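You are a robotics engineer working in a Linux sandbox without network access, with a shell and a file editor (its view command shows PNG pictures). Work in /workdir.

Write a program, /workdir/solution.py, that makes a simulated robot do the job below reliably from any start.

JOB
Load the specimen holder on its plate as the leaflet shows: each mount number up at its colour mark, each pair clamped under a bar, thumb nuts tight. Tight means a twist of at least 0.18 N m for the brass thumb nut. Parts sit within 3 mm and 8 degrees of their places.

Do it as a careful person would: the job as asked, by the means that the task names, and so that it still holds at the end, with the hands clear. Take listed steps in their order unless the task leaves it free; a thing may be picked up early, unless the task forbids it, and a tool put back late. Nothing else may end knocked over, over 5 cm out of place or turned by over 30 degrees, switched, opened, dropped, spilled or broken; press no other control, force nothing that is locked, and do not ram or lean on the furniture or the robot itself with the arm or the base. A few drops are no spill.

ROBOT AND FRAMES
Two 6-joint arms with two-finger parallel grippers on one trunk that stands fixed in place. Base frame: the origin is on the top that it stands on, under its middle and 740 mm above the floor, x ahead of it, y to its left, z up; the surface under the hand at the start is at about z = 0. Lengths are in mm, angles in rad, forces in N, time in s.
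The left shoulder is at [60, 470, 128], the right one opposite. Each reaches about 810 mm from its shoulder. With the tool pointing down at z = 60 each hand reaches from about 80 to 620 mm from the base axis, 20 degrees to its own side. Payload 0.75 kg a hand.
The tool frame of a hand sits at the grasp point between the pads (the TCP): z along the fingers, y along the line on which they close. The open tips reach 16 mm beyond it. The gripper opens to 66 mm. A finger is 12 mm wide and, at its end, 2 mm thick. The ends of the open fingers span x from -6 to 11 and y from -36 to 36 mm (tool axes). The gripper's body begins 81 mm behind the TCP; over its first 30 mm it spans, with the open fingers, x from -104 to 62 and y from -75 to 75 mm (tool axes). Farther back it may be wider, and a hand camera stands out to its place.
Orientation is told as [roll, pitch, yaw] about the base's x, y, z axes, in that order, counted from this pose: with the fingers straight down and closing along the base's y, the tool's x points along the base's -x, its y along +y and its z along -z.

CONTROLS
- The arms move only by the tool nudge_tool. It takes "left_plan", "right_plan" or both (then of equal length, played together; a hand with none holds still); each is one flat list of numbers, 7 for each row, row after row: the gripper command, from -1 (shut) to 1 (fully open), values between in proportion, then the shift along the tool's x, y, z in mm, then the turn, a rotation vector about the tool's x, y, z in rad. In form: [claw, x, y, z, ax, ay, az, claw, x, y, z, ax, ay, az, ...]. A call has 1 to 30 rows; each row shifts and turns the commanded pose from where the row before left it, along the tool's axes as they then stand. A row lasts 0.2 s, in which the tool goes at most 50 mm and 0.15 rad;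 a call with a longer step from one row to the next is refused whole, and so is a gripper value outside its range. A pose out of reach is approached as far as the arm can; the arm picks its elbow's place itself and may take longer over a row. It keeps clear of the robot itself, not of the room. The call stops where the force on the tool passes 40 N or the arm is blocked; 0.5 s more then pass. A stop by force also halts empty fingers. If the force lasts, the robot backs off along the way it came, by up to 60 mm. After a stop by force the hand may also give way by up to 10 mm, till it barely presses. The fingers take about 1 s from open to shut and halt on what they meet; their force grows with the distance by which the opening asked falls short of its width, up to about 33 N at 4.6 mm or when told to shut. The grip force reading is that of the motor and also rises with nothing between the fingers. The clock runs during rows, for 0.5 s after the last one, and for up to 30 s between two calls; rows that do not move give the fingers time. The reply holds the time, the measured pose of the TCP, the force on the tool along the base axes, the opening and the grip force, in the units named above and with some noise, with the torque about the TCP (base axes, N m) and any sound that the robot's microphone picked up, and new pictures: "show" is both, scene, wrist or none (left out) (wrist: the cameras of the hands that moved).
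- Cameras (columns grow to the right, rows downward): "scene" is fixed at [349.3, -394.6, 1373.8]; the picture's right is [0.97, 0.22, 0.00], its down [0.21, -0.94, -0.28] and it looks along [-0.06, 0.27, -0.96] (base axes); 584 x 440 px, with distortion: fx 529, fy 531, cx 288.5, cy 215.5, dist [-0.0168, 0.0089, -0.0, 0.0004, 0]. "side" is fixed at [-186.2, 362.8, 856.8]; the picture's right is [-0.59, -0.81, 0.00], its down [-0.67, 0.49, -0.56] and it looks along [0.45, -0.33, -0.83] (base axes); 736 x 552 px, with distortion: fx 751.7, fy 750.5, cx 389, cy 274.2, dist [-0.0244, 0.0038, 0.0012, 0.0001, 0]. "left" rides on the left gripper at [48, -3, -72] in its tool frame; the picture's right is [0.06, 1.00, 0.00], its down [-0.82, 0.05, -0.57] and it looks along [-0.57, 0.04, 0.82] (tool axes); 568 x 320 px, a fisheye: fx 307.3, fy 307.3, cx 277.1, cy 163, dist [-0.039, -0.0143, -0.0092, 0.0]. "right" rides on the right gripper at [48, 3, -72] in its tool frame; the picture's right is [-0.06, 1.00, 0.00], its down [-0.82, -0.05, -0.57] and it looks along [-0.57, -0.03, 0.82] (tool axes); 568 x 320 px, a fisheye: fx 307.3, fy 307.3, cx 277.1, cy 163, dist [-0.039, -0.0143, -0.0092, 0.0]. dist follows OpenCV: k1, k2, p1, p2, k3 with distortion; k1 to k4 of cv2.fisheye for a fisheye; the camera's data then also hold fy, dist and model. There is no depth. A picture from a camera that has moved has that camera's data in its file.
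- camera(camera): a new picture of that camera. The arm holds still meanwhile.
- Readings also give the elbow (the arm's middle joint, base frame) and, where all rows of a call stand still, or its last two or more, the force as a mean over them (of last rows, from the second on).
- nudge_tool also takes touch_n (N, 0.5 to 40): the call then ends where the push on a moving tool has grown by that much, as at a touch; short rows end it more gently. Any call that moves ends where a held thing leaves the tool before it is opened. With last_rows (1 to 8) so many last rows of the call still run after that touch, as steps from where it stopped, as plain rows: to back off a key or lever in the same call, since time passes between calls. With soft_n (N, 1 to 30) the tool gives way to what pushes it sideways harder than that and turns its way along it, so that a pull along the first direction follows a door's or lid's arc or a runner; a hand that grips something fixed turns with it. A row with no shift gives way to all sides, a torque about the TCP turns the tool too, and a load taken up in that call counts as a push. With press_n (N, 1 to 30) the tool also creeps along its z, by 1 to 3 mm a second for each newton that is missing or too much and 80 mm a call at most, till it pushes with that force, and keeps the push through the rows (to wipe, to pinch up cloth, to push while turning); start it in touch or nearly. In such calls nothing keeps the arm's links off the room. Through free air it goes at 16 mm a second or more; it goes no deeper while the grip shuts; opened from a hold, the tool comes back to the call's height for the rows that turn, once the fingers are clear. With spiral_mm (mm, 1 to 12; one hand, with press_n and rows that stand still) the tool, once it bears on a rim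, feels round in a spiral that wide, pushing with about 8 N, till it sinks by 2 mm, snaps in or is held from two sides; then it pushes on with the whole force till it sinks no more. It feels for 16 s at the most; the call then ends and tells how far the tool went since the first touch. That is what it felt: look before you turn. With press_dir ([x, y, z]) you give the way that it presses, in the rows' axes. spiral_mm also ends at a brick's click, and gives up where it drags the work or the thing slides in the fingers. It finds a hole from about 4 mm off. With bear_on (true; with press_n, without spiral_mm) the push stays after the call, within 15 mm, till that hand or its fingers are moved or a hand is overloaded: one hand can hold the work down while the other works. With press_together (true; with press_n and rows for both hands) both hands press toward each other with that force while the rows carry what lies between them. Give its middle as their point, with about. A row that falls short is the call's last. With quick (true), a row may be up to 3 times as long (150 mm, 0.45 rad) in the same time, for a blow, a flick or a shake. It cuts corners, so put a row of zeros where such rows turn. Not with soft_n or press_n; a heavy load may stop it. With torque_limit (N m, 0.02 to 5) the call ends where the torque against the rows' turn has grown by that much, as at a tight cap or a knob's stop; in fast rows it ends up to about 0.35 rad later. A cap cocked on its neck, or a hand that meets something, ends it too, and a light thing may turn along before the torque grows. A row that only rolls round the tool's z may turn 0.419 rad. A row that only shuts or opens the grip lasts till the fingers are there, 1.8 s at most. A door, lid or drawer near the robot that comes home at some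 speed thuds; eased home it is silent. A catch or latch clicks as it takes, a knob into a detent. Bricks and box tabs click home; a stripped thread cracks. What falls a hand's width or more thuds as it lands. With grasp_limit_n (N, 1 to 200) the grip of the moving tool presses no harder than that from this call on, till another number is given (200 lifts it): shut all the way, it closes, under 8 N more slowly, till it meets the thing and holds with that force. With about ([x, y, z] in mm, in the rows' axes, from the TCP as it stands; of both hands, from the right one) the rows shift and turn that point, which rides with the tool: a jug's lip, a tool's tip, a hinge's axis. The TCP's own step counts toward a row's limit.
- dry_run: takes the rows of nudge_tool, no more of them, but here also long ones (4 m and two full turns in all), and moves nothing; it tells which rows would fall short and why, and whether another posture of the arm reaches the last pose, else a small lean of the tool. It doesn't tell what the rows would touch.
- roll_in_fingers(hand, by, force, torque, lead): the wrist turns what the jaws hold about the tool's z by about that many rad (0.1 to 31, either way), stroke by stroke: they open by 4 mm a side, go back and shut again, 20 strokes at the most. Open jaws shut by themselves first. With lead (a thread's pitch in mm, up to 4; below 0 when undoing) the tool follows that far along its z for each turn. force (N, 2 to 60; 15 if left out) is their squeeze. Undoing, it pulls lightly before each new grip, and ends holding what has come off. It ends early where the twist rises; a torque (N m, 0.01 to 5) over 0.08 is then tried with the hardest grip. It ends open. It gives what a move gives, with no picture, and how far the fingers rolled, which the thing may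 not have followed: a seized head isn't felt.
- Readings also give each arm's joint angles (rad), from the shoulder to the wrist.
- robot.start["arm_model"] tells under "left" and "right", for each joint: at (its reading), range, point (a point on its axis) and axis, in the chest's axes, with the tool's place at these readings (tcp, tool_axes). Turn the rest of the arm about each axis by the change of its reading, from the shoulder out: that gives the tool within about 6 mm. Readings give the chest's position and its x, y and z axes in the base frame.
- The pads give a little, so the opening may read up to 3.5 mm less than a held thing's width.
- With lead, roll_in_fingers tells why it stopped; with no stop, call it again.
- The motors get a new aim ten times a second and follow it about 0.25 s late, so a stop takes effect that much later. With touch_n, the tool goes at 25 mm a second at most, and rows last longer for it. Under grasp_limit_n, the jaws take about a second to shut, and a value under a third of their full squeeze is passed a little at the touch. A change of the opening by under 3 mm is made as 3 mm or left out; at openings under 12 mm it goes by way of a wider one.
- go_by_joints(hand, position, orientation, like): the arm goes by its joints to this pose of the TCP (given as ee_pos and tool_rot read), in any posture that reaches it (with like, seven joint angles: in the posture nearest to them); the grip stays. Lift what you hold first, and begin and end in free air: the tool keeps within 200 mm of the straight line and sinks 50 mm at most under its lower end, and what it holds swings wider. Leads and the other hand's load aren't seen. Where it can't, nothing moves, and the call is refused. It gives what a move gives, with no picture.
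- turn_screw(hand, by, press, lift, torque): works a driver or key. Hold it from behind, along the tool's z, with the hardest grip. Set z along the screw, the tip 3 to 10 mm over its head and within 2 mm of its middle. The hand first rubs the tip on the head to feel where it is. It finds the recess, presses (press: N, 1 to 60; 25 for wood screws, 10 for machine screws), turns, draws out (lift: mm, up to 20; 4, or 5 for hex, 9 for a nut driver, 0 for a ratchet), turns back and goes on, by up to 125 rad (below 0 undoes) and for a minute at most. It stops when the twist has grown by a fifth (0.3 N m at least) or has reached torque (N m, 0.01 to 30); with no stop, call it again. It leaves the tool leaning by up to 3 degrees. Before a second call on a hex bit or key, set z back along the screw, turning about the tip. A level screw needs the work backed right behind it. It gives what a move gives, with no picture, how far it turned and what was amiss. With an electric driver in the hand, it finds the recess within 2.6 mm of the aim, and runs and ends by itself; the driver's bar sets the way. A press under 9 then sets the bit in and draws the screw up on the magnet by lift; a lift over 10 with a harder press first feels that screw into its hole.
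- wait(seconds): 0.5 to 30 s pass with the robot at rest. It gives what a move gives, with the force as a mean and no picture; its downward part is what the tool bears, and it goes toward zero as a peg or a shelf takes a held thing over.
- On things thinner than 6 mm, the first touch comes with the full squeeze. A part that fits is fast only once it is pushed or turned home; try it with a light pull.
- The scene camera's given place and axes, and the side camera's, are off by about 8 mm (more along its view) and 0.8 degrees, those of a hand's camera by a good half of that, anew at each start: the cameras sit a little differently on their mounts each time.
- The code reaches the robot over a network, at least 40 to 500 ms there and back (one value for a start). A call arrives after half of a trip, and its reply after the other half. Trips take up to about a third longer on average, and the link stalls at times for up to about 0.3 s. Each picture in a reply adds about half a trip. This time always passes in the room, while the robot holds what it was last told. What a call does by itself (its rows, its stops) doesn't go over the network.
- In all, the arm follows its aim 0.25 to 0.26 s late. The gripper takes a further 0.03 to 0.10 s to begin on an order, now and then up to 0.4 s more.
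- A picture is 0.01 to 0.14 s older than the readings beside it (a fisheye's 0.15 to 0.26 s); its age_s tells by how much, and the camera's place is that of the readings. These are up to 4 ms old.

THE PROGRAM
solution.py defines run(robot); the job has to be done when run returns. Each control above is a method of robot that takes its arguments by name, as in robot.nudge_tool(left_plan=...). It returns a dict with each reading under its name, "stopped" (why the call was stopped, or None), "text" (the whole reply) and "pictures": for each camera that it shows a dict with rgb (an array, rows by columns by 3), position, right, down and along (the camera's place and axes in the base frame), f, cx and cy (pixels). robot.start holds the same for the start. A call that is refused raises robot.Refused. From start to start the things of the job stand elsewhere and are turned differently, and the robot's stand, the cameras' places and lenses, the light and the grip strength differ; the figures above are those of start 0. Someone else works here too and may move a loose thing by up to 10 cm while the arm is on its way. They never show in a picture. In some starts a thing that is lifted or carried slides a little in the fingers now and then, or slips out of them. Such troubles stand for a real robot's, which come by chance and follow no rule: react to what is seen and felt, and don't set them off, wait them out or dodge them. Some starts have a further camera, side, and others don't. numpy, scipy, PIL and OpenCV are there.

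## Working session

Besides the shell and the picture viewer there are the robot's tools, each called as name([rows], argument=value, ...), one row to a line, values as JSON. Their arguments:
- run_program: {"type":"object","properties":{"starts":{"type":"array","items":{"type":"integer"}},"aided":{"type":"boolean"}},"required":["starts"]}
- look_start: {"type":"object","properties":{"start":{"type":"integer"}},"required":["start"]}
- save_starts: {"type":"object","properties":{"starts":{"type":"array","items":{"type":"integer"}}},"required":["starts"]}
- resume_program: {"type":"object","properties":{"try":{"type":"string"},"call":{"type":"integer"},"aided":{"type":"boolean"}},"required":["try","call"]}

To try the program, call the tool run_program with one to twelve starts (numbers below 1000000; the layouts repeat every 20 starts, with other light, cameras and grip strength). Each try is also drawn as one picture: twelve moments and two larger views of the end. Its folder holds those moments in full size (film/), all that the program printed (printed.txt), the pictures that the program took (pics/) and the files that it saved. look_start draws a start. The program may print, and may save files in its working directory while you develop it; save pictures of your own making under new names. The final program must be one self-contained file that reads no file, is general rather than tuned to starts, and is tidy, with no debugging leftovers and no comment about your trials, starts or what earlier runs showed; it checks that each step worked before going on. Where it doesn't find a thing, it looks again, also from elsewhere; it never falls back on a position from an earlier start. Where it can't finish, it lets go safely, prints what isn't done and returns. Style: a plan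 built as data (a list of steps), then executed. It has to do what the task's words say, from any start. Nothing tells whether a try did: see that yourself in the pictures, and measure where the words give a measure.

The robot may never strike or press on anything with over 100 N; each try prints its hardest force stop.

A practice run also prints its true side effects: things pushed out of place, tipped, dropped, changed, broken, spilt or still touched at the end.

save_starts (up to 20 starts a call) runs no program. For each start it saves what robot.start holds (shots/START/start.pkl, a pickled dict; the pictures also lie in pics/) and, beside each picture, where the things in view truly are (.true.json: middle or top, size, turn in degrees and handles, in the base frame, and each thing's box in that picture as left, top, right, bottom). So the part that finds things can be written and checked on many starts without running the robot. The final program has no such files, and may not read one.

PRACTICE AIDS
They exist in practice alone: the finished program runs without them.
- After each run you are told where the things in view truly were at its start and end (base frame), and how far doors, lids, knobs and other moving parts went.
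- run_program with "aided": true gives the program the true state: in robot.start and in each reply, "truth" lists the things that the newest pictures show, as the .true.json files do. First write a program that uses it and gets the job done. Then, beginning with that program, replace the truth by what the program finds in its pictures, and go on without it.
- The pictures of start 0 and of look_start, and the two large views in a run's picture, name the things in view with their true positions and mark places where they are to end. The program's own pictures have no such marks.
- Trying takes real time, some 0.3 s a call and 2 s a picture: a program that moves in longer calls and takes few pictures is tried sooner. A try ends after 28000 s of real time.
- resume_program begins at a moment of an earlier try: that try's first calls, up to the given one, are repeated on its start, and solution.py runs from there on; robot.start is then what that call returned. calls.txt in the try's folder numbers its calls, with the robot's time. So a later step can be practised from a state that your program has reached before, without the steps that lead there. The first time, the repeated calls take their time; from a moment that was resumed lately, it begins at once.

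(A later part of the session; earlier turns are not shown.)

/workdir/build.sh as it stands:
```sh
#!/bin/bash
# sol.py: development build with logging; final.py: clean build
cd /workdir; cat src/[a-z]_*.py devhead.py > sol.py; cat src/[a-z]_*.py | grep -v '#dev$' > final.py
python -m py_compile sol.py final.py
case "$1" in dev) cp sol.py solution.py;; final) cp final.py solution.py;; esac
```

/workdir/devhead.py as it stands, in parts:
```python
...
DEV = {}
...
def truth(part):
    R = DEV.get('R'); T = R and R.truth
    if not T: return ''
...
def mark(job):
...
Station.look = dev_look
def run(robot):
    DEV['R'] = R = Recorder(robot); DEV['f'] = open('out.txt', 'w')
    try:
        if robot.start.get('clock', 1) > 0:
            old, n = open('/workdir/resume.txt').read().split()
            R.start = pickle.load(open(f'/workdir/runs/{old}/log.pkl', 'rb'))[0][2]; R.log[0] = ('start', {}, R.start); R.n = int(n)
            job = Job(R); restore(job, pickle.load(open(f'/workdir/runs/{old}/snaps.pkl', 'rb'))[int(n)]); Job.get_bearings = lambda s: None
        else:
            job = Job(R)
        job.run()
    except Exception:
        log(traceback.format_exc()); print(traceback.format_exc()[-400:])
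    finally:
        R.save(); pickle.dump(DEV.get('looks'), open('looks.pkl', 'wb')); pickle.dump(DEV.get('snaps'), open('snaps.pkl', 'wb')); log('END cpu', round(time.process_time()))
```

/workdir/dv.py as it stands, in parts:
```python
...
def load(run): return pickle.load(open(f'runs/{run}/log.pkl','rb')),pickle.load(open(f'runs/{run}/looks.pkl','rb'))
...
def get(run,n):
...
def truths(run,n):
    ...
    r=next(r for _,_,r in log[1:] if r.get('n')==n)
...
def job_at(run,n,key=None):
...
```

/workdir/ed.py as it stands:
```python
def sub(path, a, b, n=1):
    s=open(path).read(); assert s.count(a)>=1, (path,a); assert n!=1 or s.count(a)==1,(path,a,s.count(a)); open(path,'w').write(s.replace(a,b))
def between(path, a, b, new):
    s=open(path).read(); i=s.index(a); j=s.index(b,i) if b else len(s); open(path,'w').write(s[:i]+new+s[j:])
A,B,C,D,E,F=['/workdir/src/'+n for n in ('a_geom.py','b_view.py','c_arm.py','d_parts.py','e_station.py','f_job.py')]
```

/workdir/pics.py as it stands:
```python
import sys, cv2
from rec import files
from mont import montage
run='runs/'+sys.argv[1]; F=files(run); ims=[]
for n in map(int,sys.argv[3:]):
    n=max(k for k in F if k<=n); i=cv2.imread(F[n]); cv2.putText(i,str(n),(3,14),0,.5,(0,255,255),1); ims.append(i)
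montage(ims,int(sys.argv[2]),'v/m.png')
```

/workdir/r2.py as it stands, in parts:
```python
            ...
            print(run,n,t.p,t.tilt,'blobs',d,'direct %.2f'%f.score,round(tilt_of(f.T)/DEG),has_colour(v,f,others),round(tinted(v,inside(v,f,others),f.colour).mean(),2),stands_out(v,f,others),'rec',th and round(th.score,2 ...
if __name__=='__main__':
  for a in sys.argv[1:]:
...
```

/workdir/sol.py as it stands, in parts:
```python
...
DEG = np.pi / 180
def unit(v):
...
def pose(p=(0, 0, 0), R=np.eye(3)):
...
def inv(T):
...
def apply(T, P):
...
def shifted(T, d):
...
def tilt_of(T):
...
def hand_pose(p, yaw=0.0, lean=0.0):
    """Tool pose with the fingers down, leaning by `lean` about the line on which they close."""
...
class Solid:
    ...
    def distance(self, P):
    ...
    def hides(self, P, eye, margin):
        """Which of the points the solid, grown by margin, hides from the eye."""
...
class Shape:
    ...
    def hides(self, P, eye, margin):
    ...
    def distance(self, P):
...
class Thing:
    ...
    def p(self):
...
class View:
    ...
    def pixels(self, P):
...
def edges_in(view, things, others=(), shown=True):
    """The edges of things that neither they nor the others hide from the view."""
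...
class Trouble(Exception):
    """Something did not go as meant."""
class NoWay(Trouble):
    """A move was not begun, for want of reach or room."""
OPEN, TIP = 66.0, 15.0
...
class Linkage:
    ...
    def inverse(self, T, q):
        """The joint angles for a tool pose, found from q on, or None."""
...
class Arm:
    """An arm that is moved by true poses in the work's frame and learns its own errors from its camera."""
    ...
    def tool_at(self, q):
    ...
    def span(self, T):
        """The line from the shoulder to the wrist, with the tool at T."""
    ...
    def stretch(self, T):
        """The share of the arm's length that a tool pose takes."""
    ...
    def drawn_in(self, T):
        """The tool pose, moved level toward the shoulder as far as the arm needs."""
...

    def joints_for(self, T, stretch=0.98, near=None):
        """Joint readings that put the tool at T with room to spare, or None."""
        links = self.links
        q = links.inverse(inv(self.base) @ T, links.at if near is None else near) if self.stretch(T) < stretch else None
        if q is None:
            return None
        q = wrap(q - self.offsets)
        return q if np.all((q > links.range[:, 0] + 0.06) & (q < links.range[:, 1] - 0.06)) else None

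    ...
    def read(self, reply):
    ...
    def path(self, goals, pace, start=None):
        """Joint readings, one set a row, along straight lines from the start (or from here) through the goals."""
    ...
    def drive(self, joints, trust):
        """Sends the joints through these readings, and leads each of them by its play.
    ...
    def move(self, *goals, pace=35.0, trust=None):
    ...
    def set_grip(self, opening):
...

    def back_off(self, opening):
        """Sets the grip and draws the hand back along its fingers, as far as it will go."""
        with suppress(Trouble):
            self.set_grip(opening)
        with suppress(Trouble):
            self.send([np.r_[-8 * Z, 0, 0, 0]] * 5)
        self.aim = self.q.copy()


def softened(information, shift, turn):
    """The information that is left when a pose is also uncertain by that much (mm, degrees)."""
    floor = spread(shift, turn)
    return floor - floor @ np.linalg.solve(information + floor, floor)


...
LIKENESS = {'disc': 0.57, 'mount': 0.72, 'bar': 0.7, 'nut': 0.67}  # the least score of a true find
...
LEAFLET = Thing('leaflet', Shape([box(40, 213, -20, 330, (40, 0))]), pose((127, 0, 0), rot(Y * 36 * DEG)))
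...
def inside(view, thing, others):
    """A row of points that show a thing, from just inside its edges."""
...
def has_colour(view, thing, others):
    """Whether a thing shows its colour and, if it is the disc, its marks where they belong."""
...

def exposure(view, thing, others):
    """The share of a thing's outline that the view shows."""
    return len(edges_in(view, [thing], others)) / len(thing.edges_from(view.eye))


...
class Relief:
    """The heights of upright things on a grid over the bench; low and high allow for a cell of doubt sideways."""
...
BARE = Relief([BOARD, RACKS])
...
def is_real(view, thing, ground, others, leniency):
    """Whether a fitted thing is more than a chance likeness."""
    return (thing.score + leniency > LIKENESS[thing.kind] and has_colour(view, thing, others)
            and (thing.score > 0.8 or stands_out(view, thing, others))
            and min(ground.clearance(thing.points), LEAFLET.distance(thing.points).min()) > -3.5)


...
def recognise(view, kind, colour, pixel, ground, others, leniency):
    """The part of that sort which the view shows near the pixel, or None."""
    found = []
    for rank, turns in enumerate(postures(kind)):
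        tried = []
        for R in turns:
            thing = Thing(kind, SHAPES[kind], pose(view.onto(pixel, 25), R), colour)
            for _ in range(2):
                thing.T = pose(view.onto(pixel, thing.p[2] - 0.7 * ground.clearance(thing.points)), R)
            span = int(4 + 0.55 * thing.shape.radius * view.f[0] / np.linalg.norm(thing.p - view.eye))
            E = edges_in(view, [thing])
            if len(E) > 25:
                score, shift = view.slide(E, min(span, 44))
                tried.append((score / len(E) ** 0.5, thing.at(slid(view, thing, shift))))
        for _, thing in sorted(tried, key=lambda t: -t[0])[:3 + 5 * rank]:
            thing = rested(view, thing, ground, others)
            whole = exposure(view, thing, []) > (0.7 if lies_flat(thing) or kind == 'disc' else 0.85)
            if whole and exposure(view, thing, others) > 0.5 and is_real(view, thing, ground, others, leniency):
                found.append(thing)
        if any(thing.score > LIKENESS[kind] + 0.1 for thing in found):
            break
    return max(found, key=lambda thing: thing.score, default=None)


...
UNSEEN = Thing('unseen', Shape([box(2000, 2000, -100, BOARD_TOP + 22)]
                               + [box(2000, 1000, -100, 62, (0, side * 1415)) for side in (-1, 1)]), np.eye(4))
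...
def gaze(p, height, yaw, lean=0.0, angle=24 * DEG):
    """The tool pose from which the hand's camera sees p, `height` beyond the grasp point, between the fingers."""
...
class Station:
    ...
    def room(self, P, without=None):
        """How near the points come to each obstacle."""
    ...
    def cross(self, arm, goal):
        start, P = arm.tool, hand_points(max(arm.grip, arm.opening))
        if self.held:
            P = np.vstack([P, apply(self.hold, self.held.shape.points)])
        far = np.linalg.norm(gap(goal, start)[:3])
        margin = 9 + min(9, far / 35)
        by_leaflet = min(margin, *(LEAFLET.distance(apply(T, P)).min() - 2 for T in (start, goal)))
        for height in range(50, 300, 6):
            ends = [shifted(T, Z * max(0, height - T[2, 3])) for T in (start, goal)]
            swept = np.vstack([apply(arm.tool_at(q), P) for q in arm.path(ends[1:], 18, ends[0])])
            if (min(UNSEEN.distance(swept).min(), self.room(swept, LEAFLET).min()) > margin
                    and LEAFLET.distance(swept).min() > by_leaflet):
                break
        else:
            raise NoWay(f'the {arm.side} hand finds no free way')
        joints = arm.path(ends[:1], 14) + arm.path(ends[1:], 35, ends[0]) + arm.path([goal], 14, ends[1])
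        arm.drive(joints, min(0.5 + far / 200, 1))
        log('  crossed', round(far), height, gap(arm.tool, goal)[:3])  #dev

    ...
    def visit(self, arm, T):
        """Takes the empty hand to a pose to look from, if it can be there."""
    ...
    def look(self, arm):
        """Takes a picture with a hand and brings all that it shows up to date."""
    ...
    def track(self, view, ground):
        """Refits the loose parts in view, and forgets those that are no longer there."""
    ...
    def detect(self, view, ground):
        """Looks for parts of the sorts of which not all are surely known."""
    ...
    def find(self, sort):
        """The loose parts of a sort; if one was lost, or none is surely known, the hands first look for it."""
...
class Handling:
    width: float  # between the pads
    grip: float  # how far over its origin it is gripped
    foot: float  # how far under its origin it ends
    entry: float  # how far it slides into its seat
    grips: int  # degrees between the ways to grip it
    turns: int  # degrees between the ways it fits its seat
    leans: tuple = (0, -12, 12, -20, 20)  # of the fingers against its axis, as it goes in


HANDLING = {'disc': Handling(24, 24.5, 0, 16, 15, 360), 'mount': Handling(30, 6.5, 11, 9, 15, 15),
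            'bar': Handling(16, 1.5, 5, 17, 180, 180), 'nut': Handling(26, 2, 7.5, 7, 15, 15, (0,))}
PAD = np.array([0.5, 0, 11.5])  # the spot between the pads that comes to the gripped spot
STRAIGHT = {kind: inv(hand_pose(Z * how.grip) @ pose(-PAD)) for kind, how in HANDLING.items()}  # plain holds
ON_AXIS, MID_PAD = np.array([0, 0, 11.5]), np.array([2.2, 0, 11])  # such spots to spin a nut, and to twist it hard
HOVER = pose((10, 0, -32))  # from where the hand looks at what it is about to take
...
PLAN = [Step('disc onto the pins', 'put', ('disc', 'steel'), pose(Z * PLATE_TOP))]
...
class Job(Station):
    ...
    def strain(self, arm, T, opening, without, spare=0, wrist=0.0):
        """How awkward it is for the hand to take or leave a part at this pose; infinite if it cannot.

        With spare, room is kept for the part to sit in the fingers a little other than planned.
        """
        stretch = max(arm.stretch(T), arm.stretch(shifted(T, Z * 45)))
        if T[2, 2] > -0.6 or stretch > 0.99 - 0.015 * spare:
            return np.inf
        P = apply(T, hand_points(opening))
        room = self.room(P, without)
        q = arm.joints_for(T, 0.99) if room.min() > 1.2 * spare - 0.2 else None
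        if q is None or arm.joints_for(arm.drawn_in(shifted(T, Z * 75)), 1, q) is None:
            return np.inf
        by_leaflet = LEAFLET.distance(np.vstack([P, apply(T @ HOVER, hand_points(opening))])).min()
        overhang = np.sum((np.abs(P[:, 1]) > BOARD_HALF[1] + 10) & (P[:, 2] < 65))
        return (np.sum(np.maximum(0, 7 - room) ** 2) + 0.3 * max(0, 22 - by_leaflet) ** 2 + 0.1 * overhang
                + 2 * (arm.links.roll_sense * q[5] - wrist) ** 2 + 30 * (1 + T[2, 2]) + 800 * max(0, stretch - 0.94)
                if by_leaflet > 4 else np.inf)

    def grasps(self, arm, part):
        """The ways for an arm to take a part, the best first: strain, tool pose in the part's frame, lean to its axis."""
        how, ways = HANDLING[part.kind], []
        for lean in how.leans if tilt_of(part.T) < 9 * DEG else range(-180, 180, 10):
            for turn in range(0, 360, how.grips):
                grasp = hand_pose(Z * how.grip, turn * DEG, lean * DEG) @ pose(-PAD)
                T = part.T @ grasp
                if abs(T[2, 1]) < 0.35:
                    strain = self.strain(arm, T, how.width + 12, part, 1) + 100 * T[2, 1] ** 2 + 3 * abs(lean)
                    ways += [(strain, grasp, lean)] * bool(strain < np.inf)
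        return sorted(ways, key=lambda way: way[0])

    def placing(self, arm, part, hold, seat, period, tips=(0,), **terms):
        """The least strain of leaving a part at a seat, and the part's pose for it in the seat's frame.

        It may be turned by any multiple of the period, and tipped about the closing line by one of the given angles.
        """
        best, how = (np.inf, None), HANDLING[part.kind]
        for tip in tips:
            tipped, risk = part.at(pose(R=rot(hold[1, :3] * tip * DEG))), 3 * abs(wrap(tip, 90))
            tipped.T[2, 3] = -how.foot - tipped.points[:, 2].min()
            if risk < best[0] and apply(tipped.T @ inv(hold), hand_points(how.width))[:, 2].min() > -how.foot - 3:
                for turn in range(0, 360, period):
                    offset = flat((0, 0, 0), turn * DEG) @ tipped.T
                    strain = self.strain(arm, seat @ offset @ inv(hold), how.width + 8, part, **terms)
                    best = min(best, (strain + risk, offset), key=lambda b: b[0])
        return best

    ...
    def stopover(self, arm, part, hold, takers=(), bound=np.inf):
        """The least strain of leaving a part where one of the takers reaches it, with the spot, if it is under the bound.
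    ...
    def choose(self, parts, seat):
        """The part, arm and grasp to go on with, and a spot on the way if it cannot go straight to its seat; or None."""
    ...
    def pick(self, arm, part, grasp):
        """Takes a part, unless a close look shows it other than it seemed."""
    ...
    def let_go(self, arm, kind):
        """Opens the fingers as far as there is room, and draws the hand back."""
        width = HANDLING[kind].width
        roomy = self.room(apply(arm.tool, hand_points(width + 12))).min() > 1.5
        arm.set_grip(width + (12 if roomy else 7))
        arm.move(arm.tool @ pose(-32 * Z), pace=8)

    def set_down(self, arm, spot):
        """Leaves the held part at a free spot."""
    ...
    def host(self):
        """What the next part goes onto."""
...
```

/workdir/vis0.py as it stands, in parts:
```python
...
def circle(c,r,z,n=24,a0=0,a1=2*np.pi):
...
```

```bash
cd /workdir && python pics.py 025_start19 2 223 231 246 385 && cat > t5.py <<'EOF'
from dv import *
job=job_at('025_start16',82,'after'); arm=job.arms['right']
parts=job.find(('mount','red')); part,arm,grasp,st=job.choose(parts,job.host().T@PLAN[2].seat)
T=part.T@grasp; print(T[:3,:3], arm.q)
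for h in range(0,200,16):
    S=arm.drawn_in(shifted(T,Z*h)); print(h,S[:3,3],round(arm.stretch(S),3),arm.joints_for(S,1) is not None,arm.links.inverse(inv(arm.base)@S,arm.links.at))
print(truths('025_start19',246)[:30])
EOF
python t5.py
```

```text
[[-0.81  0.21 -0.55]
 [ 0.24  0.97  0.02]
 [ 0.54 -0.11 -0.84]] [0.43 0.95 0.73 0.3  2.   0.71]
0 [ 143.44 -293.22   31.15] 0.939 True [0.43 0.9  0.9  0.26 1.86 0.69]
16 [ 143.44 -293.22   47.15] 0.943 True [0.43 0.88 0.87 0.26 1.9  0.7 ]
32 [ 143.44 -293.22   63.15] 0.947 True [0.43 0.87 0.85 0.27 1.94 0.71]
48 [ 143.44 -293.22   79.15] 0.953 True [0.43 0.86 0.81 0.27 1.98 0.72]
64 [ 143.44 -293.22   95.15] 0.958 True [0.43 0.85 0.77 0.28 2.03 0.74]
80 [ 143.44 -293.22  111.15] 0.965 True [0.43 0.85 0.73 0.29 2.07 0.75]
96 [ 143.44 -293.22  127.15] 0.972 True [0.43 0.85 0.67 0.29 2.13 0.77]
112 [ 143.44 -293.22  143.15] 0.98 False [0.43 0.86 0.6  0.31 2.19 0.79]
128 [ 143.44 -293.22  159.15] 0.988 False [0.43 0.88 0.5  0.32 2.26 0.82]
144 [ 140.24 -294.69  175.15] 0.992 False [0.43 0.88 0.45 0.34 2.31 0.84]
160 [ 134.43 -297.37  191.15] 0.992 False [0.43 0.85 0.45 0.35 2.34 0.86]
176 [ 128.12 -300.27  207.15] 0.992 False [0.43 0.82 0.45 0.36 2.36 0.87]
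192 [ 121.31 -303.41  223.15] 0.992 False [0.43 0.79 0.45 0.37 2.39 0.89]
[('six-place holder disc', array([ 0.,  0., 45.]), -90.0, 0), ('red bolt section mount', array([-39., -23.,  38.]), -91.0, 0), ('red bolt section mount', array([-38.,  23.,  38.]), 108.0, 0), ('mount clamp bar', array([-38.,   0.,  54.]), -90.0, 0), ('green bolt section mount', array([ 40., -22.,  38.]), -69.0, 0), ('green bolt section mount', array([  0., -45.,  38.]), -134.0, 0), ('mount clamp bar', array([ 20., -34.,  54.]), -150.0, 0), ('black bolt section mount', array([ 1., 45., 38.]), -35.0, 0), ('black bolt section mount', array([39., 23., 38.]), -29.0, 0), ('mount clamp bar', array([ 48., 338.,  22.]), -30.0, 20), ('brass thumb nut', array([-113., -344.,   20.]), 174.0, 0), ('brass thumb nut', array([  -6., -313.,   20.]), -31.0, 0), ('brass thumb nut', array([  45., -380.,   20.]), 139.0, 0), ('loading plate', array([ 0.,  0., 26.]), -90.0, 0), ('specimen holder work board', array([-10.,   0.,  10.]), -90.0, 0)]
```

View /workdir/v/m.png

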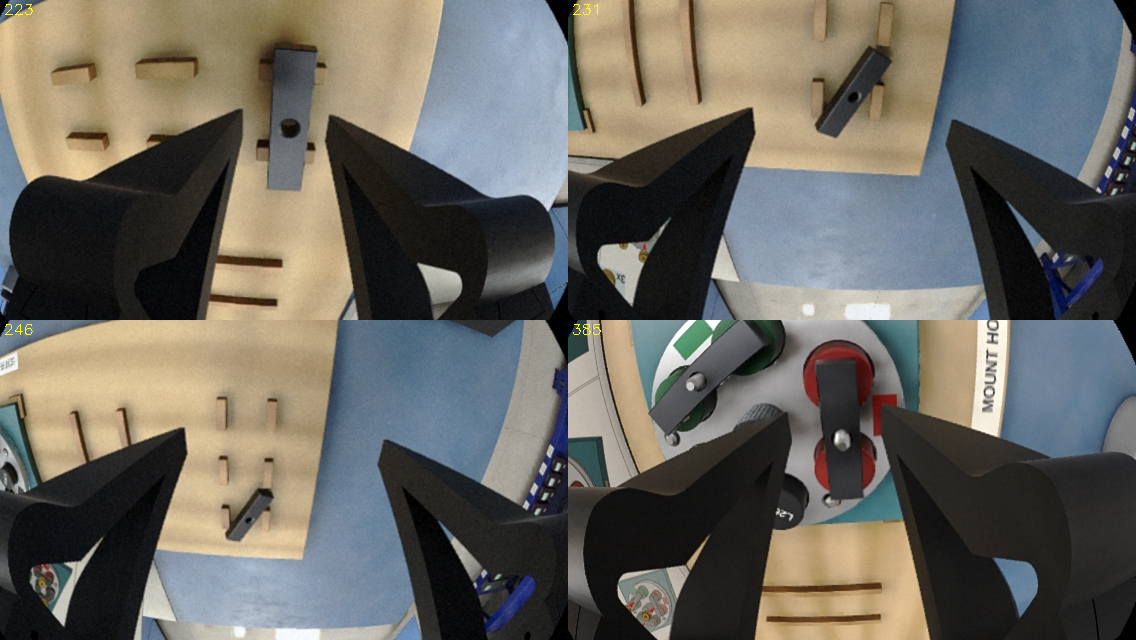

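```bash
cd /workdir && python - <<'EOF'
from ed import *
sub(C,'''    def joints_for(self, T, stretch=0.98, near=None):''','''    def climb(self, T, height):
        """Poses from T up to a height: straight up, and at last toward the shoulder if the wrist needs that."""
        rise = max(0, height - T[2, 3])
        inward = -unit(self.span(T) * (1, 1, 0))
        poses = [shifted(T, Z * min(rise, 60))] + [shifted(T, Z * rise + inward * way) for way in range(0, 201, 20)]
        reached = (i for i in range(1, len(poses)) if self.reaches(poses[i]))
        top = next(reached, 1)
        return poses[:1] * bool(top > 1 and self.reaches(poses[0])) + [poses[top]]

    def reaches(self, T, near=None):
        return self.joints_for(self.drawn_in(T), 1, near) is not None

    def joints_for(self, T, stretch=0.98, near=None):''')
between(C,'    def back_off(self, opening):','def softened','''    def back_off(self, opening):
        """Sets the grip and draws the hand back along its fingers, as far as it will go."""
        with suppress(Trouble):
            self.set_grip(opening)
        with suppress(Trouble):
            self.move(*[T for T in (self.tool @ pose(-way * Z) for way in (36, 24, 12)) if self.reaches(T)][:1] or [self.tool], pace=8)


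''')
between(E,'        for height in range(50, 300, 6):','        arm.drive(joints','''        for height in range(50, 300, 6):
            up, down = arm.climb(start, height), arm.climb(goal, height)[::-1] + [goal]
            swept = np.vstack([apply(arm.tool_at(q), P) for q in arm.path(down[:1], 18, up[-1])])
            if (min(UNSEEN.distance(swept).min(), self.room(swept, LEAFLET).min()) > margin
                    and LEAFLET.distance(swept).min() > by_leaflet):
                break
        else:
            raise NoWay(f'the {arm.side} hand finds no free way')
        joints = arm.path(up, 14) + arm.path(down[:1], 35, up[-1]) + arm.path(down[1:], 14, down[0])
''')
sub(F,"if q is None or arm.joints_for(arm.drawn_in(shifted(T, Z * 75)), 1, q) is None:","if q is None or not arm.reaches(shifted(T, Z * 65), q):")
# more ways to grip
sub(F,'''    leans: tuple = (0, -12, 12, -20, 20)  # of the fingers against its axis, as it goes in
''','''    leans: tuple = (0, -12, 12, -20, 20)  # of the fingers against its axis, as it goes in
    makeshifts: tuple = ()  # how far along its x and z the grip may be moved where the usual one has no room
''')
between(F,"HANDLING = {","PAD = ","""HANDLING = {'disc': Handling(24, 24.5, 0, 16, 15, 360),
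            'mount': Handling(30, 6.5, 11, 9, 15, 15, makeshifts=((0, -6.5), (0, -13))),
            'bar': Handling(16, 1.5, 5, 17, 180, 180, makeshifts=((-9, 0), (9, 0), (-17, 0), (17, 0), (-24, 0), (24, 0))),
            'nut': Handling(26, 2, 7.5, 7, 15, 15, (0,))}
""")
between(F,'    def grasps(self, arm, part):','    def placing(','''    def grasps(self, arm, part):
        """The ways for an arm to take a part, the best first: strain, tool pose in the part's frame, lean to its axis."""
        how, ways, upright = HANDLING[part.kind], [], tilt_of(part.T) < 9 * DEG
        grips = [(x, z, shallow) for shallow in (0, 2, 4) for x, z in ((0, 0), *how.makeshifts) if not (upright and z)]
        for lean, turn in itertools.product(how.leans if upright else range(-180, 180, 10), range(0, 360, how.grips)):
            for x, z, shallow in grips:
                grasp = hand_pose((x, 0, how.grip + z), turn * DEG, lean * DEG) @ pose(-PAD - Z * shallow)
                T = part.T @ grasp
                if abs(T[2, 1]) > 0.5 or T[2, 2] > -0.6 or arm.stretch(T) > 1:
                    break
                strain = self.strain(arm, T, how.width + 12, part, 1)
                if strain < np.inf:
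                    ways.append((strain + 100 * T[2, 1] ** 2 + 3 * abs(lean) + 4 * abs(x) + 40 * shallow, grasp, lean))
                    break
        return sorted(ways, key=lambda way: way[0])

''')
sub(D,'''def exposure(view, thing, others):''','''def is_double(view, thing, others):
    """Whether a thing is only the likeness of another one of its colour that lies behind it."""
    P = view.eye + 1.5 * (inside(view, thing, others)[0] - view.eye)
    return np.any([t.hides(P, view.eye, 1) for t in others if t.colour == thing.colour], axis=0).mean() > 0.65


def exposure(view, thing, others):''')
sub(D,'''            if whole and exposure(view, thing, others) > 0.5 and is_real(view, thing, ground, others, leniency):
                found.append(thing)
''','''            if (whole and exposure(view, thing, others) > 0.5 and is_real(view, thing, ground, others, leniency)
                    and not is_double(view, thing, others)):
                found.append(thing)
''')
EOF
./build.sh dev; cat > t5.py <<'EOF'
from dv import *
import time
job=job_at('025_start19',233); job.loose=job_at('025_start19',231,'after').loose
parts=job.find(('bar','black')); print([(p.p,tilt_of(p.T)/DEG,p.T[2,:3]) for p in parts])
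t=time.time(); part,arm,grasp,spot=job.choose(parts,job.host().T@PLAN[9].seat); print(time.time()-t,arm.side,grasp,spot)
print([(round(s),l,apply(g,PAD)) for s,g,l in job.grasps(arm,part)])
for n in (279,303,324,350,383,412,433,438):
    job=job_at('025_start19',n,'before'); v=get('025_start19',n)[0]; job.in_view=[]; g=Relief(job.placed,BARE); job.track(v,g); job.detect(v,g); print(n)
job=job_at('025_start16',82,'after'); arm=job.arms['right']
parts=job.find(('mount','red')); part,arm,grasp,st=job.choose(parts,job.host().T@PLAN[2].seat)
arm.q=arm.joints_for(part.T@grasp); job.loose.remove(part); job.held,job.hold=part,inv(grasp); arm.grip=0; arm.opening=28
arm.drive=lambda joints,trust: print(np.array([arm.tool_at(q)[:3,3] for q in joints[::3]]))
seat=job.host().T@PLAN[2].seat; off=job.placing(arm,part,job.hold,seat,15)[1]; job.cross(arm,shifted(seat@off,55*Z)@grasp)
EOF
python t5.py
```

```text
[(array([ 47.04, 337.75,  22.3 ]), 16.002561402756726, array([-0.08,  0.26,  0.96]))]
0.28267455101013184 left [[ -1.    0.    0.  -16.5]
 [  0.    1.    0.    0. ]
 [  0.    0.   -1.   13. ]
 [  0.    0.    0.    1. ]] None
[(115, 0, array([-17. ,   0. ,   1.5])), (117, 0, array([-17. ,   0. ,   1.5])), (144, -10, array([-17. ,   0. ,   1.5])), (145, 10, array([-17. ,   0. ,   1.5])), (160, 10, array([-17. ,   0. ,   1.5])), (168, 20, array([-17. ,   0. ,   1.5])), (169, -10, array([-24. ,   0. ,   1.5])), (194, -20, array([-17. ,   0. ,   1.5])), (198, 20, array([-24. ,   0. ,   1.5])), (199, 30, array([-17. ,   0. ,   1.5])), (217, -20, array([-24. ,   0. ,   1.5])), (228, 30, array([-17. ,   0. ,   1.5])), (233, 40, array([-9. ,  0. ,  1.5])), (248, -30, array([-17. ,   0. ,   1.5])), (313, -40, array([-24. ,   0. ,   1.5])), (331, -30, array([-23.  ,  -0.  ,   3.23])), (426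, -50, array([-18.53,   0.  ,   2.79]))]
279
303
324
350
383
412
433
   found bar black [ 122.7  -123.42   21.61] 50 0.72
438
[[ 141.43 -294.9    34.98]
 [ 141.43 -294.9    67.09]
 [ 141.43 -294.9   105.41]
 [ 140.13 -292.94  116.  ]
 [ 122.78 -266.8   116.  ]
 [  90.89 -218.78  116.  ]
 [  51.75 -159.82  116.  ]
 [  12.6  -100.86  116.  ]
 [ -19.28  -52.84  116.  ]
 [ -36.63  -26.7   116.  ]]
  crossed 334 116 [ 179.36 -270.15  -78.63]
```

```bash
cd /workdir && cat r2.py | head -30; cat > t6.py <<'EOF'
from dv import *
import sys
def show(run,n,things,scale=3):
    v=get(run,n)[0]; im=cv2.resize(v.rgb,None,fx=scale,fy=scale,interpolation=cv2.INTER_CUBIC)
    for t in things:
        for u in v.pixels(edges_in(v,[t])[:,:3]): cv2.circle(im,tuple(np.round((u+.5)*scale-.5).astype(int)),1,(255,0,255),-1)
    return im
if __name__=='__main__':
    run=sys.argv[1]; ims=[]
    for n in sys.argv[2:]:
        v,loose,placed,held=get(run,int(n)); ims.append(show(run,int(n),loose+held,2))
    cv2.imwrite('v/m.png',np.vstack(ims)[...,::-1])
EOF
python t6.py 025_start19 438
```

```text
from ds import *
def why(run,n,kind):
    v=sample(run,n); g=Relief(v.placed,BARE); others=v.placed+v.held
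    for t in v.true:
        if t.kind==kind and exposure(v,t,[])>.8 and np.linalg.norm(t.p-v.eye)<260:
            B=blobs(v,*t.sort,[LEAFLET]+[x for x in others if x.colour==t.colour]); d=[round(np.linalg.norm(v.onto(u,t.p[2])-t.p)) for u in B]
            f=rested(v,t,g,others); th=recognise(v,*t.sort,v.pixels(t.p),g,others,0)
            print(run,n,t.p,t.tilt,'blobs',d,'direct %.2f'%f.score,round(tilt_of(f.T)/DEG),has_colour(v,f,others),round(tinted(v,inside(v,f,others),f.colour).mean(),2),stands_out(v,f,others),'rec',th and round(th.score,2))
if __name__=='__main__':
  for a in sys.argv[1:]:
    r,n,k=a.split('/'); why('0'+r.replace('s','_start'),int(n),k)
```

View /workdir/v/m.png

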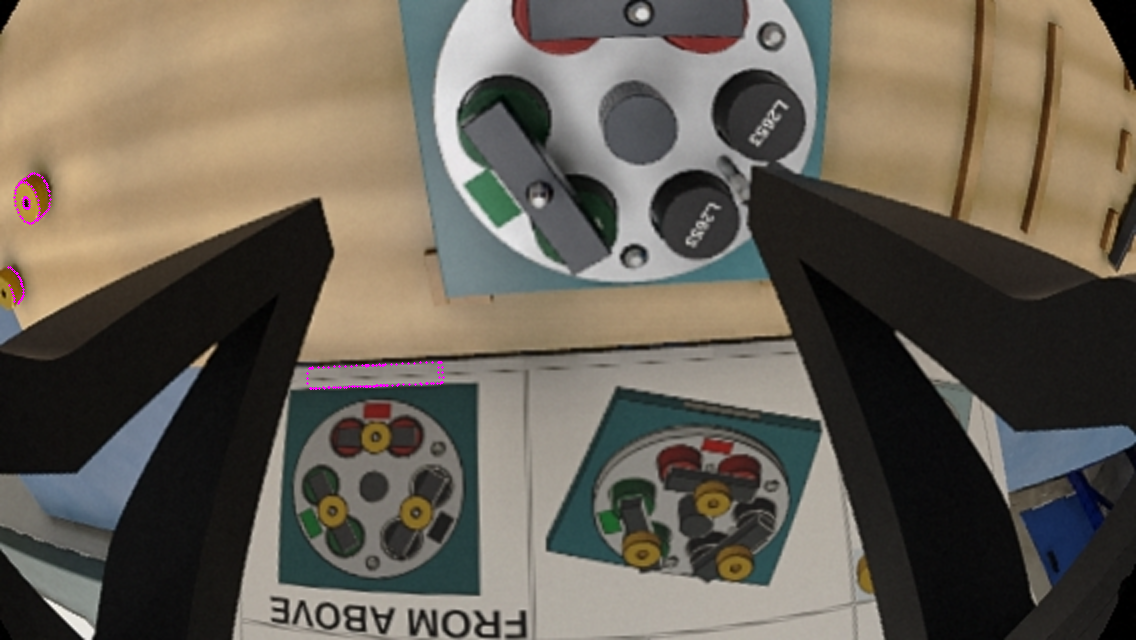

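```bash
cd /workdir && cat rec.py; python - <<'EOF'
from ed import *
sub(D,'''    return (thing.score + leniency > LIKENESS[thing.kind] and has_colour(view, thing, others)''','''    print_behind = LEAFLET.hides(view.eye + 2 * (thing.p - view.eye)[None], view.eye, 0)[0]
    return (thing.score + leniency > LIKENESS[thing.kind] + 0.08 * print_behind and has_colour(view, thing, others)''')
EOF
python t2.py 025_start19 224 229 | cut -c1-200; python - <<'EOF'
import sys; sys.path.insert(0,'/workdir')
from dv import *
log=load('025_start19')[0]
print([r['text'] for _,_,r in log[1:] if r.get('n')==227][0][:900])
EOF
```

```text
"""Development: records or replays a robot."""
import pickle, time, os, numpy as np, cv2
class Recorder:
    def __init__(s,robot):
        s._r=robot; s.start=robot.start; s.Refused=robot.Refused; s.log=[('start',{},robot.start)]; s.truth=robot.start.get('truth'); s.n=0
    def __getattr__(s,name):
        f=getattr(s._r,name)
        def call(**k):
            try: r=f(**k)
            except s.Refused as e:
                print('REFUSED',name,e); s.log.append((name,k,{'refused':str(e)})); raise
            s.n+=1
            c=dict(r); c['pictures']={a:{x:y for x,y in p.items() if x!='rgb'} for a,p in r.get('pictures',{}).items()}; c['n']=s.n
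            s.log.append((name,k,c))
            if r.get('truth'): s.truth=r['truth']
            if r.get('stopped') or 'out of reach' in r.get('text',''): print(f'  [{s.n}] {name} stopped:',r.get('stopped'),[x for x in r if 'reach' in x])
            return r
        return call
    def save(s): pickle.dump(s.log,open('log.pkl','wb'))
class Refused(Exception): pass
class End(BaseException): pass
import glob, functools
@functools.cache
def files(run):
    log=pickle.load(open(run+'/log.pkl','rb'))
    F=sorted((f for f in glob.glob(run+'/pics/*.png') if '/000_' not in f),key=lambda f:int(os.path.basename(f).split('_')[0]))
    return dict(zip([r['n'] for n,k,r in log[1:] if r.get('pictures')],F))
def fill(run,r):
    for a,p in r.get('pictures',{}).items():
        if 'rgb' not in p: p['rgb']=cv2.imread(files(run)[r['n']])[...,::-1].copy()
    return r
class Replay:
    Refused=Refused
    def __init__(s,run):
        s.run=run; s.log=pickle.load(open(run+'/log.pkl','rb')); s.start=s.log[0][2]; s.i=0; s.n=0; s.truth=s.start.get('truth')
    def __getattr__(s,name):
        def call(**k):
            # pictures are matched in order; moves take the recorded readings up to the next picture
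            if s.i+1>=len(s.log): raise End()
            n,kk,r=s.log[s.i+1]
            if name=='camera':
                while n!='camera':
                    s.i+=1
                    if s.i+1>=len(s.log): raise End()
                    n,kk,r=s.log[s.i+1]
                if kk!=k: print('replay diverges',s.i,kk,k); raise End()
            elif n=='camera':
                j=s.i
                while s.log[j][0]=='camera': j-=1
                return s.log[j][2]
            s.i+=1; s.n=r.get('n',s.n)
            if 'refused' in r: raise Refused(r['refused'])
            if r.get('truth'): s.truth=r['truth']
            return fill(s.run,{**r,'pictures':{a:dict(p) for a,p in r.get('pictures',{}).items()}})
        return call
    def save(s): pass
224 7 g -0.15 [-8.7 -2.8 28. ] -0.00 [375.6 296.7  43.2] -1.04 F [ 0.3 -0.5  2.2] 0.0 27.6 [[320.0, -35.0]]
225 2 g -0.15 [ 0.1 -0.4  4.6] -0.01 [375.1 297.   37.1] -1.033 F [0.1 0.1 1.2] -0.02 27.6 [[320.0, -35.0]]
226 2 g -1.00 [0. 0. 0.] 0.00 [374.9 297.1  36.8] -1.033 F [ 1.  -1.   4.5] -0.03 15.6 [[320.0, -35.0]]
227 25 g -1.00 [-236.6 -166.8  -55.2] -1.05 [375.3 297.5 100.2] -1.038 F [ 0.9 -0.1 -2.6] 0.0 0.0 [[320.0, -35.0]]
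228 2 g -1.00 [0. 0. 0.] 0.00 [375.2 297.5 100.7] -1.038 F [-0.3 -0.3  0.5] -0.04 0.0 [[320.0, -35.0]]
229 5 g -1.00 [  0.   0. -40.] 0.00 [373.  298.9 133.1] -1.038 F [ 0.4 -0.3 -1.7] -0.01 0.0 [[320.0, -35.0]]
clock: 421.3
left_ee_pos: [375.3, 297.5, 100.2]
left_tool_rot: [0.028, 0.002, -1.557]
left_ft_force: [0.9, -0.1, -2.6]
left_torque: [0.0, -0.09, 0.0]
left_finger_gap: 0.0
left_grasp_force: 20.7
left_joint angles: [0.51, 0.072, 0.0, 1.922, -0.019, 1.126, -1.038]
left_elbow: [131.1, 430.1, 422.9]
right_ee_pos: [75.4, -271.4, 221.3]
right_tool_rot: [0.023, 0.0, 0.0]
right_ft_force: [0.3, 0.8, 0.7]
right_torque: [0.05, 0.0, -0.02]
right_finger_gap: 27.6
right_grasp_force: 0.1
right_joint angles: [1.492, -0.548, 0.0, 2.1, 0.002, 1.567, 1.491]
right_elbow: [52.0, -574.9, 414.9]
left joints allow a turn about the tool's z of: [1.92, -4.014]
chest position: [0.1, 0.0, 127.9]
chest axes: [[1.0, 0.0, 0.0], [0.0, 1.0, 0.0], [0.0, 0.0, 1.0]]
stopped in row 8 (left hand): the held thing left the tool; the commanded pose is now the measured one
```

```bash
cd /workdir && python - <<'EOF'
from ed import *
H='/workdir/devhead.py'
sub(H,'def run(robot):\n','''real_send = Arm.send
def dev_send(self, steps):
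    job, rng = DEV.get('job'), DEV.get('rng')
    if rng and job.held and self.grip == 0 and len(steps) >= 12 and np.abs(np.array(steps)[:, :3]).sum() > 80 and rng.random() < DEV['p'].get(job.held.kind, 0) and DEV.get('last_drop') != len(job.done):
        DEV['last_drop'] = len(job.done)
        k = int(min(rng.integers(5, max(6, len(steps) - 2)), 27))
        plan = [float(v) for i, step in enumerate(steps[:k + 2]) for v in (-1 if i < k else 2 * (HANDLING[job.held.kind].width + 7) / OPEN - 1, *step)]
        self.robot.nudge_tool(**{self.side + '_plan': plan})
        self.read(self.robot.nudge_tool(**{self.side + '_plan': [-1, 0, 0, 0, 0, 0, 0] * 2}))
        self.aim = self.q.copy(); log('DROP', job.held.kind, (self.tool @ job.hold)[:3, 3])
        raise Trouble('injected drop')
    real_send(self, steps)
Arm.send = dev_send
def run(robot):
''')
sub(H,"        job.run()\n","""        DEV['job'] = job; number = int(os.getcwd().split('start')[-1].split('_')[0])
        if 1000 <= number < 3000:
            DEV['rng'] = np.random.default_rng(number); PLAN[:] = [s for s in PLAN if s.action == 'put']
            DEV['p'] = dict(disc=.6, mount=.4, bar=.7, nut=.7)
        if os.path.exists('/workdir/exp/now.py'): exec(open('/workdir/exp/now.py').read(), globals()); experiment(job)
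        else: job.run()
""")
sub('/workdir/rec.py',"if r.get('stopped') or","if r.get('stopped') and 'left the tool' not in r['stopped'] or")
EOF
mkdir -p exp; cat > exp/now.py <<'EOF'
def experiment(job):
    # turns a mount onto its side and then over, looking at it on the way; then a nut
    arm = job.arms['right']
    def looks(part):
        for yaw in (0, -90, 90):
            if job.visit(arm, gaze(part.p, 70, yaw * DEG)):
                job.look(arm); log('SEEN', [(t.kind, t.p, round(tilt_of(t.T) / DEG), round(t.score, 2)) for t in job.in_view if np.linalg.norm(t.p - part.p) < 40], truth(part))
    global tips
    usual = tips
    for sort in (('mount', 'green'), ('nut', 'brass'), ('mount', 'black')):
        part = min(job.find(sort), key=lambda t: abs(t.p[0]))
        for leg, (leans, angles) in enumerate((((40, 50), (90, -90, 80, -80)), ((120, 130, 140), (180, 170, -170, 160, -160)))):
            tips = lambda hold: angles
            how = HANDLING[part.kind]; ways = []
            for lean in leans + tuple(-l for l in leans):
                for turn in range(0, 360, 15):
                    grasp = hand_pose(Z * (2 if part.kind == 'nut' else 6.5 * (leg == 0)), turn * DEG, lean * DEG) @ pose(-PAD - 2 * Z * (leg == 0))
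                    T = part.T @ grasp
                    if abs(T[2, 1]) < 0.2: ways.append((job.strain(arm, T, how.width + 12, part, 0.5) + 100 * T[2, 1] ** 2, grasp, lean))
            ways = sorted((w for w in ways if w[0] < np.inf), key=lambda w: w[0]); ways = list({w[2]: w for w in reversed(ways)}.values())
            options = [(w[0] + c, w, spot) for w in ways for c, spot in [job.stopover(arm, part, inv(w[1]), bound=260)] if spot is not None]
            log('OPTIONS', [(round(c), w[2]) for c, w, s in options])
            _, (_, grasp, lean), spot = min(options, key=lambda o: o[0])
            ok = job.pick(arm, part, grasp); log('picked', ok)
            job.set_down(arm, spot)
            looks(part)
            part = min(job.find(sort), key=lambda t: np.linalg.norm(t.p - spot[:3, 3]))
    tips = usual; mark(job); job.run()
EOF
./build.sh dev; grep -m2 MARK runs/025_start17/out.txt; echo "025_start17 $(grep -m2 MARK runs/025_start17/out.txt | tail -1 | sed 's/\[\([0-9]*\).*/\1/')" > resume.txt; cat resume.txt
```

```text
[38 96] MARK
[56 130] MARK
025_start17 56
```

resume_program(try="025_start17", call=56, aided=true)

```text
start 17: the program ran to its end; ended at 167 s after 13 calls; force stops 0; side effects: carrier mount green1 is still touched; picture: runs/026_start17/film.png
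truly, at the start (base frame, mm): six-place holder disc middle [320.0, 160.0, 41.0], turned -90.0 degrees; red bolt section mount middle [270.0, -175.0, 23.0], turned -90.0 degrees; red bolt section mount middle [433.0, -297.0, 23.0], turned -76.0 degrees; mount clamp bar middle [265.0, 300.0, 25.0], turned -90.0 degrees; green bolt section mount middle [405.0, -236.0, 23.0], turned 118.0 degrees; green bolt section mount middle [246.0, -302.0, 23.0], turned -40.0 degrees; mount clamp bar middle [320.0, 300.0, 25.0], turned -90.0 degrees; black bolt section mount middle [391.0, -160.0, 23.0], turned -156.0 degrees; black bolt section mount middle [270.0, -235.0, 23.0], turned -90.0 degrees; mount clamp bar middle [375.0, 300.0, 25.0], turned -90.0 degrees; brass thumb nut middle [207.0, -356.0, 20.0], turned 26.0 degrees; brass thumb nut middle [315.0, -375.0, 20.0], turned 141.0 degrees; brass thumb nut middle [378.0, -325.0, 20.0], turned -107.0 degrees; loading plate middle [320.0, -35.0, 26.0], turned -90.0 degrees; specimen holder work board middle [310.0, -35.0, 10.0], turned -90.0 degrees; specimen holder leaflet middle [545.0, -35.0, 133.0], turned -90.0 degrees
truly, at the end (base frame, mm): six-place holder disc middle [320.0, -36.0, 45.0], turned -90.0 degrees; red bolt section mount middle [270.0, -175.0, 23.0], turned -90.0 degrees; red bolt section mount middle [433.0, -297.0, 23.0], turned -76.0 degrees; mount clamp bar middle [265.0, 300.0, 25.0], turned -90.0 degrees; green bolt section mount middle [405.0, -236.0, 23.0], turned 118.0 degrees; green bolt section mount middle [259.0, -300.0, 27.0], turned -45.0 degrees; mount clamp bar middle [320.0, 300.0, 25.0], turned -90.0 degrees; black bolt section mount middle [391.0, -160.0, 23.0], turned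 -156.0 degrees; black bolt section mount middle [270.0, -235.0, 23.0], turned -90.0 degrees; mount clamp bar middle [375.0, 300.0, 25.0], turned -90.0 degrees; brass thumb nut middle [207.0, -356.0, 20.0], turned 26.0 degrees; brass thumb nut middle [315.0, -375.0, 20.0], turned 141.0 degrees; brass thumb nut middle [378.0, -325.0, 20.0], turned -107.0 degrees; orange cloth middle [279.0, -532.0, 22.0], its own corners [[346.0, -505.0, 17.0], [326.0, -617.0, 22.0], [333.0, -561.0, 52.0], [242.0, -446.0, 1.0]], 22% lying open; loading plate middle [320.0, -35.0, 26.0], turned -90.0 degrees; specimen holder work board middle [310.0, -35.0, 10.0], turned -90.0 degrees
m.move(arm.tool @ pose(-32 * Z), pace=8)
    ~~~~~~~~^^^^^^^^^^^^^^^^^^^^^^^^^^^^^^^^^^
  File "solution.py", line 783, in move
    self.drive(self.path(goals, pace), min(0.5 + far / 200, 1) if trust is None else trust)
               ~~~~~~~~~^^^^^^^^^^^^^
  File "solution.py", line 736, in path
    raise NoWay(f'the {self.side} arm does not reach')
<run_path>.NoWay: the right arm does not reach
```

```bash
cd /workdir && python - <<'EOF'
from ed import *
between(C,'    def back_off(self, opening):','def softened','''    def retreat(self):
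        """Draws the hand back along its fingers, as far as it will go."""
        poses = (self.tool @ pose(-way * Z) for way in (32, 24, 16, 8))
        self.move(next((T for T in poses if self.reaches(T)), self.tool), pace=8)

    def back_off(self, opening):
        """Sets the grip and retreats, whatever stops either of the two."""
        with suppress(Trouble):
            self.set_grip(opening)
        with suppress(Trouble):
            self.retreat()


''')
sub(F,"        arm.move(arm.tool @ pose(-32 * Z), pace=8)\n","        arm.retreat()\n")
sub(F,"if q is None or not arm.reaches(shifted(T, Z * 65), q):","if q is None or not (arm.reaches(shifted(T, Z * 65), q) and arm.reaches(T @ HOVER, q)):")
EOF
./build.sh dev; grep -v "loose\|crossed" runs/026_start17/out.txt | cut -c1-170 | head -14
```

```text
[56 0] OPTIONS [(19, -50), (19, 40), (49, -40), (23, 50)]
[59 143]   look right 39 1.0 [-0.61 -0.23  0.63] [-0.04  0.05 -0.02]
[59 143]  pick mount green [ -73.33 -266.69   23.04] 0.93 change [-0.   -0.99  0.03] [ 0.   -0.    0.05] ('true', array([ -74., -267.,   23.]), -40.0, 0)
[61 146]    at [ 0.06 -0.08 -0.04]
[62 147]    gripped 28.5 32.2
[62 147] picked True
[65 161]    held [0.91, 0.81] [ 0.09 -0.13 -0.02] [0.47 0.   0.86] at [-3.53 -0.13 18.16]
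[65 161]   look right 108 0.92 [ 0.35  2.52 -0.85] [ 0.05 -0.11 -0.1 ]
[66 163]    lower 8 [-2.97 -0.21  7.83] [-0.38  0.35 -0.53] [-0.6, -0.7, 0.9]
[67 164]    lower 3 [-1.52 -1.    3.87] [-0.2  -0.28 -0.01] [-0.2, 0.5, 2.5]
[68 166]    lower -1.5 [-0.23 -0.33  0.37] [-0.03 -0.09 -0.19] [-2.8, -3.4, 6.3]
[68 166]  set down [ -65.23 -260.33   27.37] 90 ('true', array([ -65., -260.,   27.]), -45.0, 90)
[69 167] Traceback (most recent call last):
  File "solution.py", line 1923, in run
```

resume_program(try="025_start17", call=56, aided=true)

```text
start 17: the program ran to its end; ended at 165 s after 11 calls; force stops 0; side effects: carrier mount green1 is still touched; picture: runs/027_start17/film.png
truly, at the start (base frame, mm): six-place holder disc middle [320.0, 160.0, 41.0], turned -90.0 degrees; red bolt section mount middle [270.0, -175.0, 23.0], turned -90.0 degrees; red bolt section mount middle [433.0, -297.0, 23.0], turned -76.0 degrees; mount clamp bar middle [265.0, 300.0, 25.0], turned -90.0 degrees; green bolt section mount middle [405.0, -236.0, 23.0], turned 118.0 degrees; green bolt section mount middle [246.0, -302.0, 23.0], turned -40.0 degrees; mount clamp bar middle [320.0, 300.0, 25.0], turned -90.0 degrees; black bolt section mount middle [391.0, -160.0, 23.0], turned -156.0 degrees; black bolt section mount middle [270.0, -235.0, 23.0], turned -90.0 degrees; mount clamp bar middle [375.0, 300.0, 25.0], turned -90.0 degrees; brass thumb nut middle [207.0, -356.0, 20.0], turned 26.0 degrees; brass thumb nut middle [315.0, -375.0, 20.0], turned 141.0 degrees; brass thumb nut middle [378.0, -325.0, 20.0], turned -107.0 degrees; loading plate middle [320.0, -35.0, 26.0], turned -90.0 degrees; specimen holder work board middle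 [310.0, -35.0, 10.0], turned -90.0 degrees; specimen holder leaflet middle [545.0, -35.0, 133.0], turned -90.0 degrees
truly, at the end (base frame, mm): six-place holder disc middle [320.0, -36.0, 45.0], turned -90.0 degrees; red bolt section mount middle [270.0, -175.0, 23.0], turned -90.0 degrees; red bolt section mount middle [433.0, -297.0, 23.0], turned -76.0 degrees; mount clamp bar middle [265.0, 300.0, 25.0], turned -90.0 degrees; green bolt section mount middle [405.0, -236.0, 23.0], turned 118.0 degrees; green bolt section mount middle [262.0, -297.0, 42.0], turned -42.0 degrees; mount clamp bar middle [320.0, 300.0, 25.0], turned -90.0 degrees; black bolt section mount middle [391.0, -160.0, 23.0], turned -156.0 degrees; black bolt section mount middle [270.0, -235.0, 23.0], turned -90.0 degrees; mount clamp bar middle [375.0, 300.0, 25.0], turned -90.0 degrees; brass thumb nut middle [207.0, -356.0, 20.0], turned 26.0 degrees; brass thumb nut middle [315.0, -375.0, 20.0], turned 141.0 degrees; brass thumb nut middle [378.0, -325.0, 20.0], turned -107.0 degrees; orange cloth middle [279.0, -532.0, 22.0], its own corners [[346.0, -505.0, 17.0], [326.0, -617.0, 22.0], [333.0, -561.0, 52.0], [242.0, -446.0, 1.0]], 22% lying open; loading plate middle [320.0, -35.0, 26.0], turned -90.0 degrees; specimen holder work board middle [310.0, -35.0, 10.0], turned -90.0 degrees
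  [67] nudge_tool stopped: None ['right hand out of reach, approached as far as the arm can']
~~~~~^^^^^^^^^^^^^^^^^^
  File "solution.py", line 766, in steer
    self.send(steps)
    ~~~~~~~~~^^^^^^^
  File "solution.py", line 1913, in dev_send
    real_send(self, steps)
    ~~~~~~~~~^^^^^^^^^^^^^
  File "solution.py", line 729, in send
    raise Trouble(f'the {self.side} arm was stopped ({reply["stopped"] or "out of reach"})')
<run_path>.Trouble: the right arm was stopped (out of reach)
```

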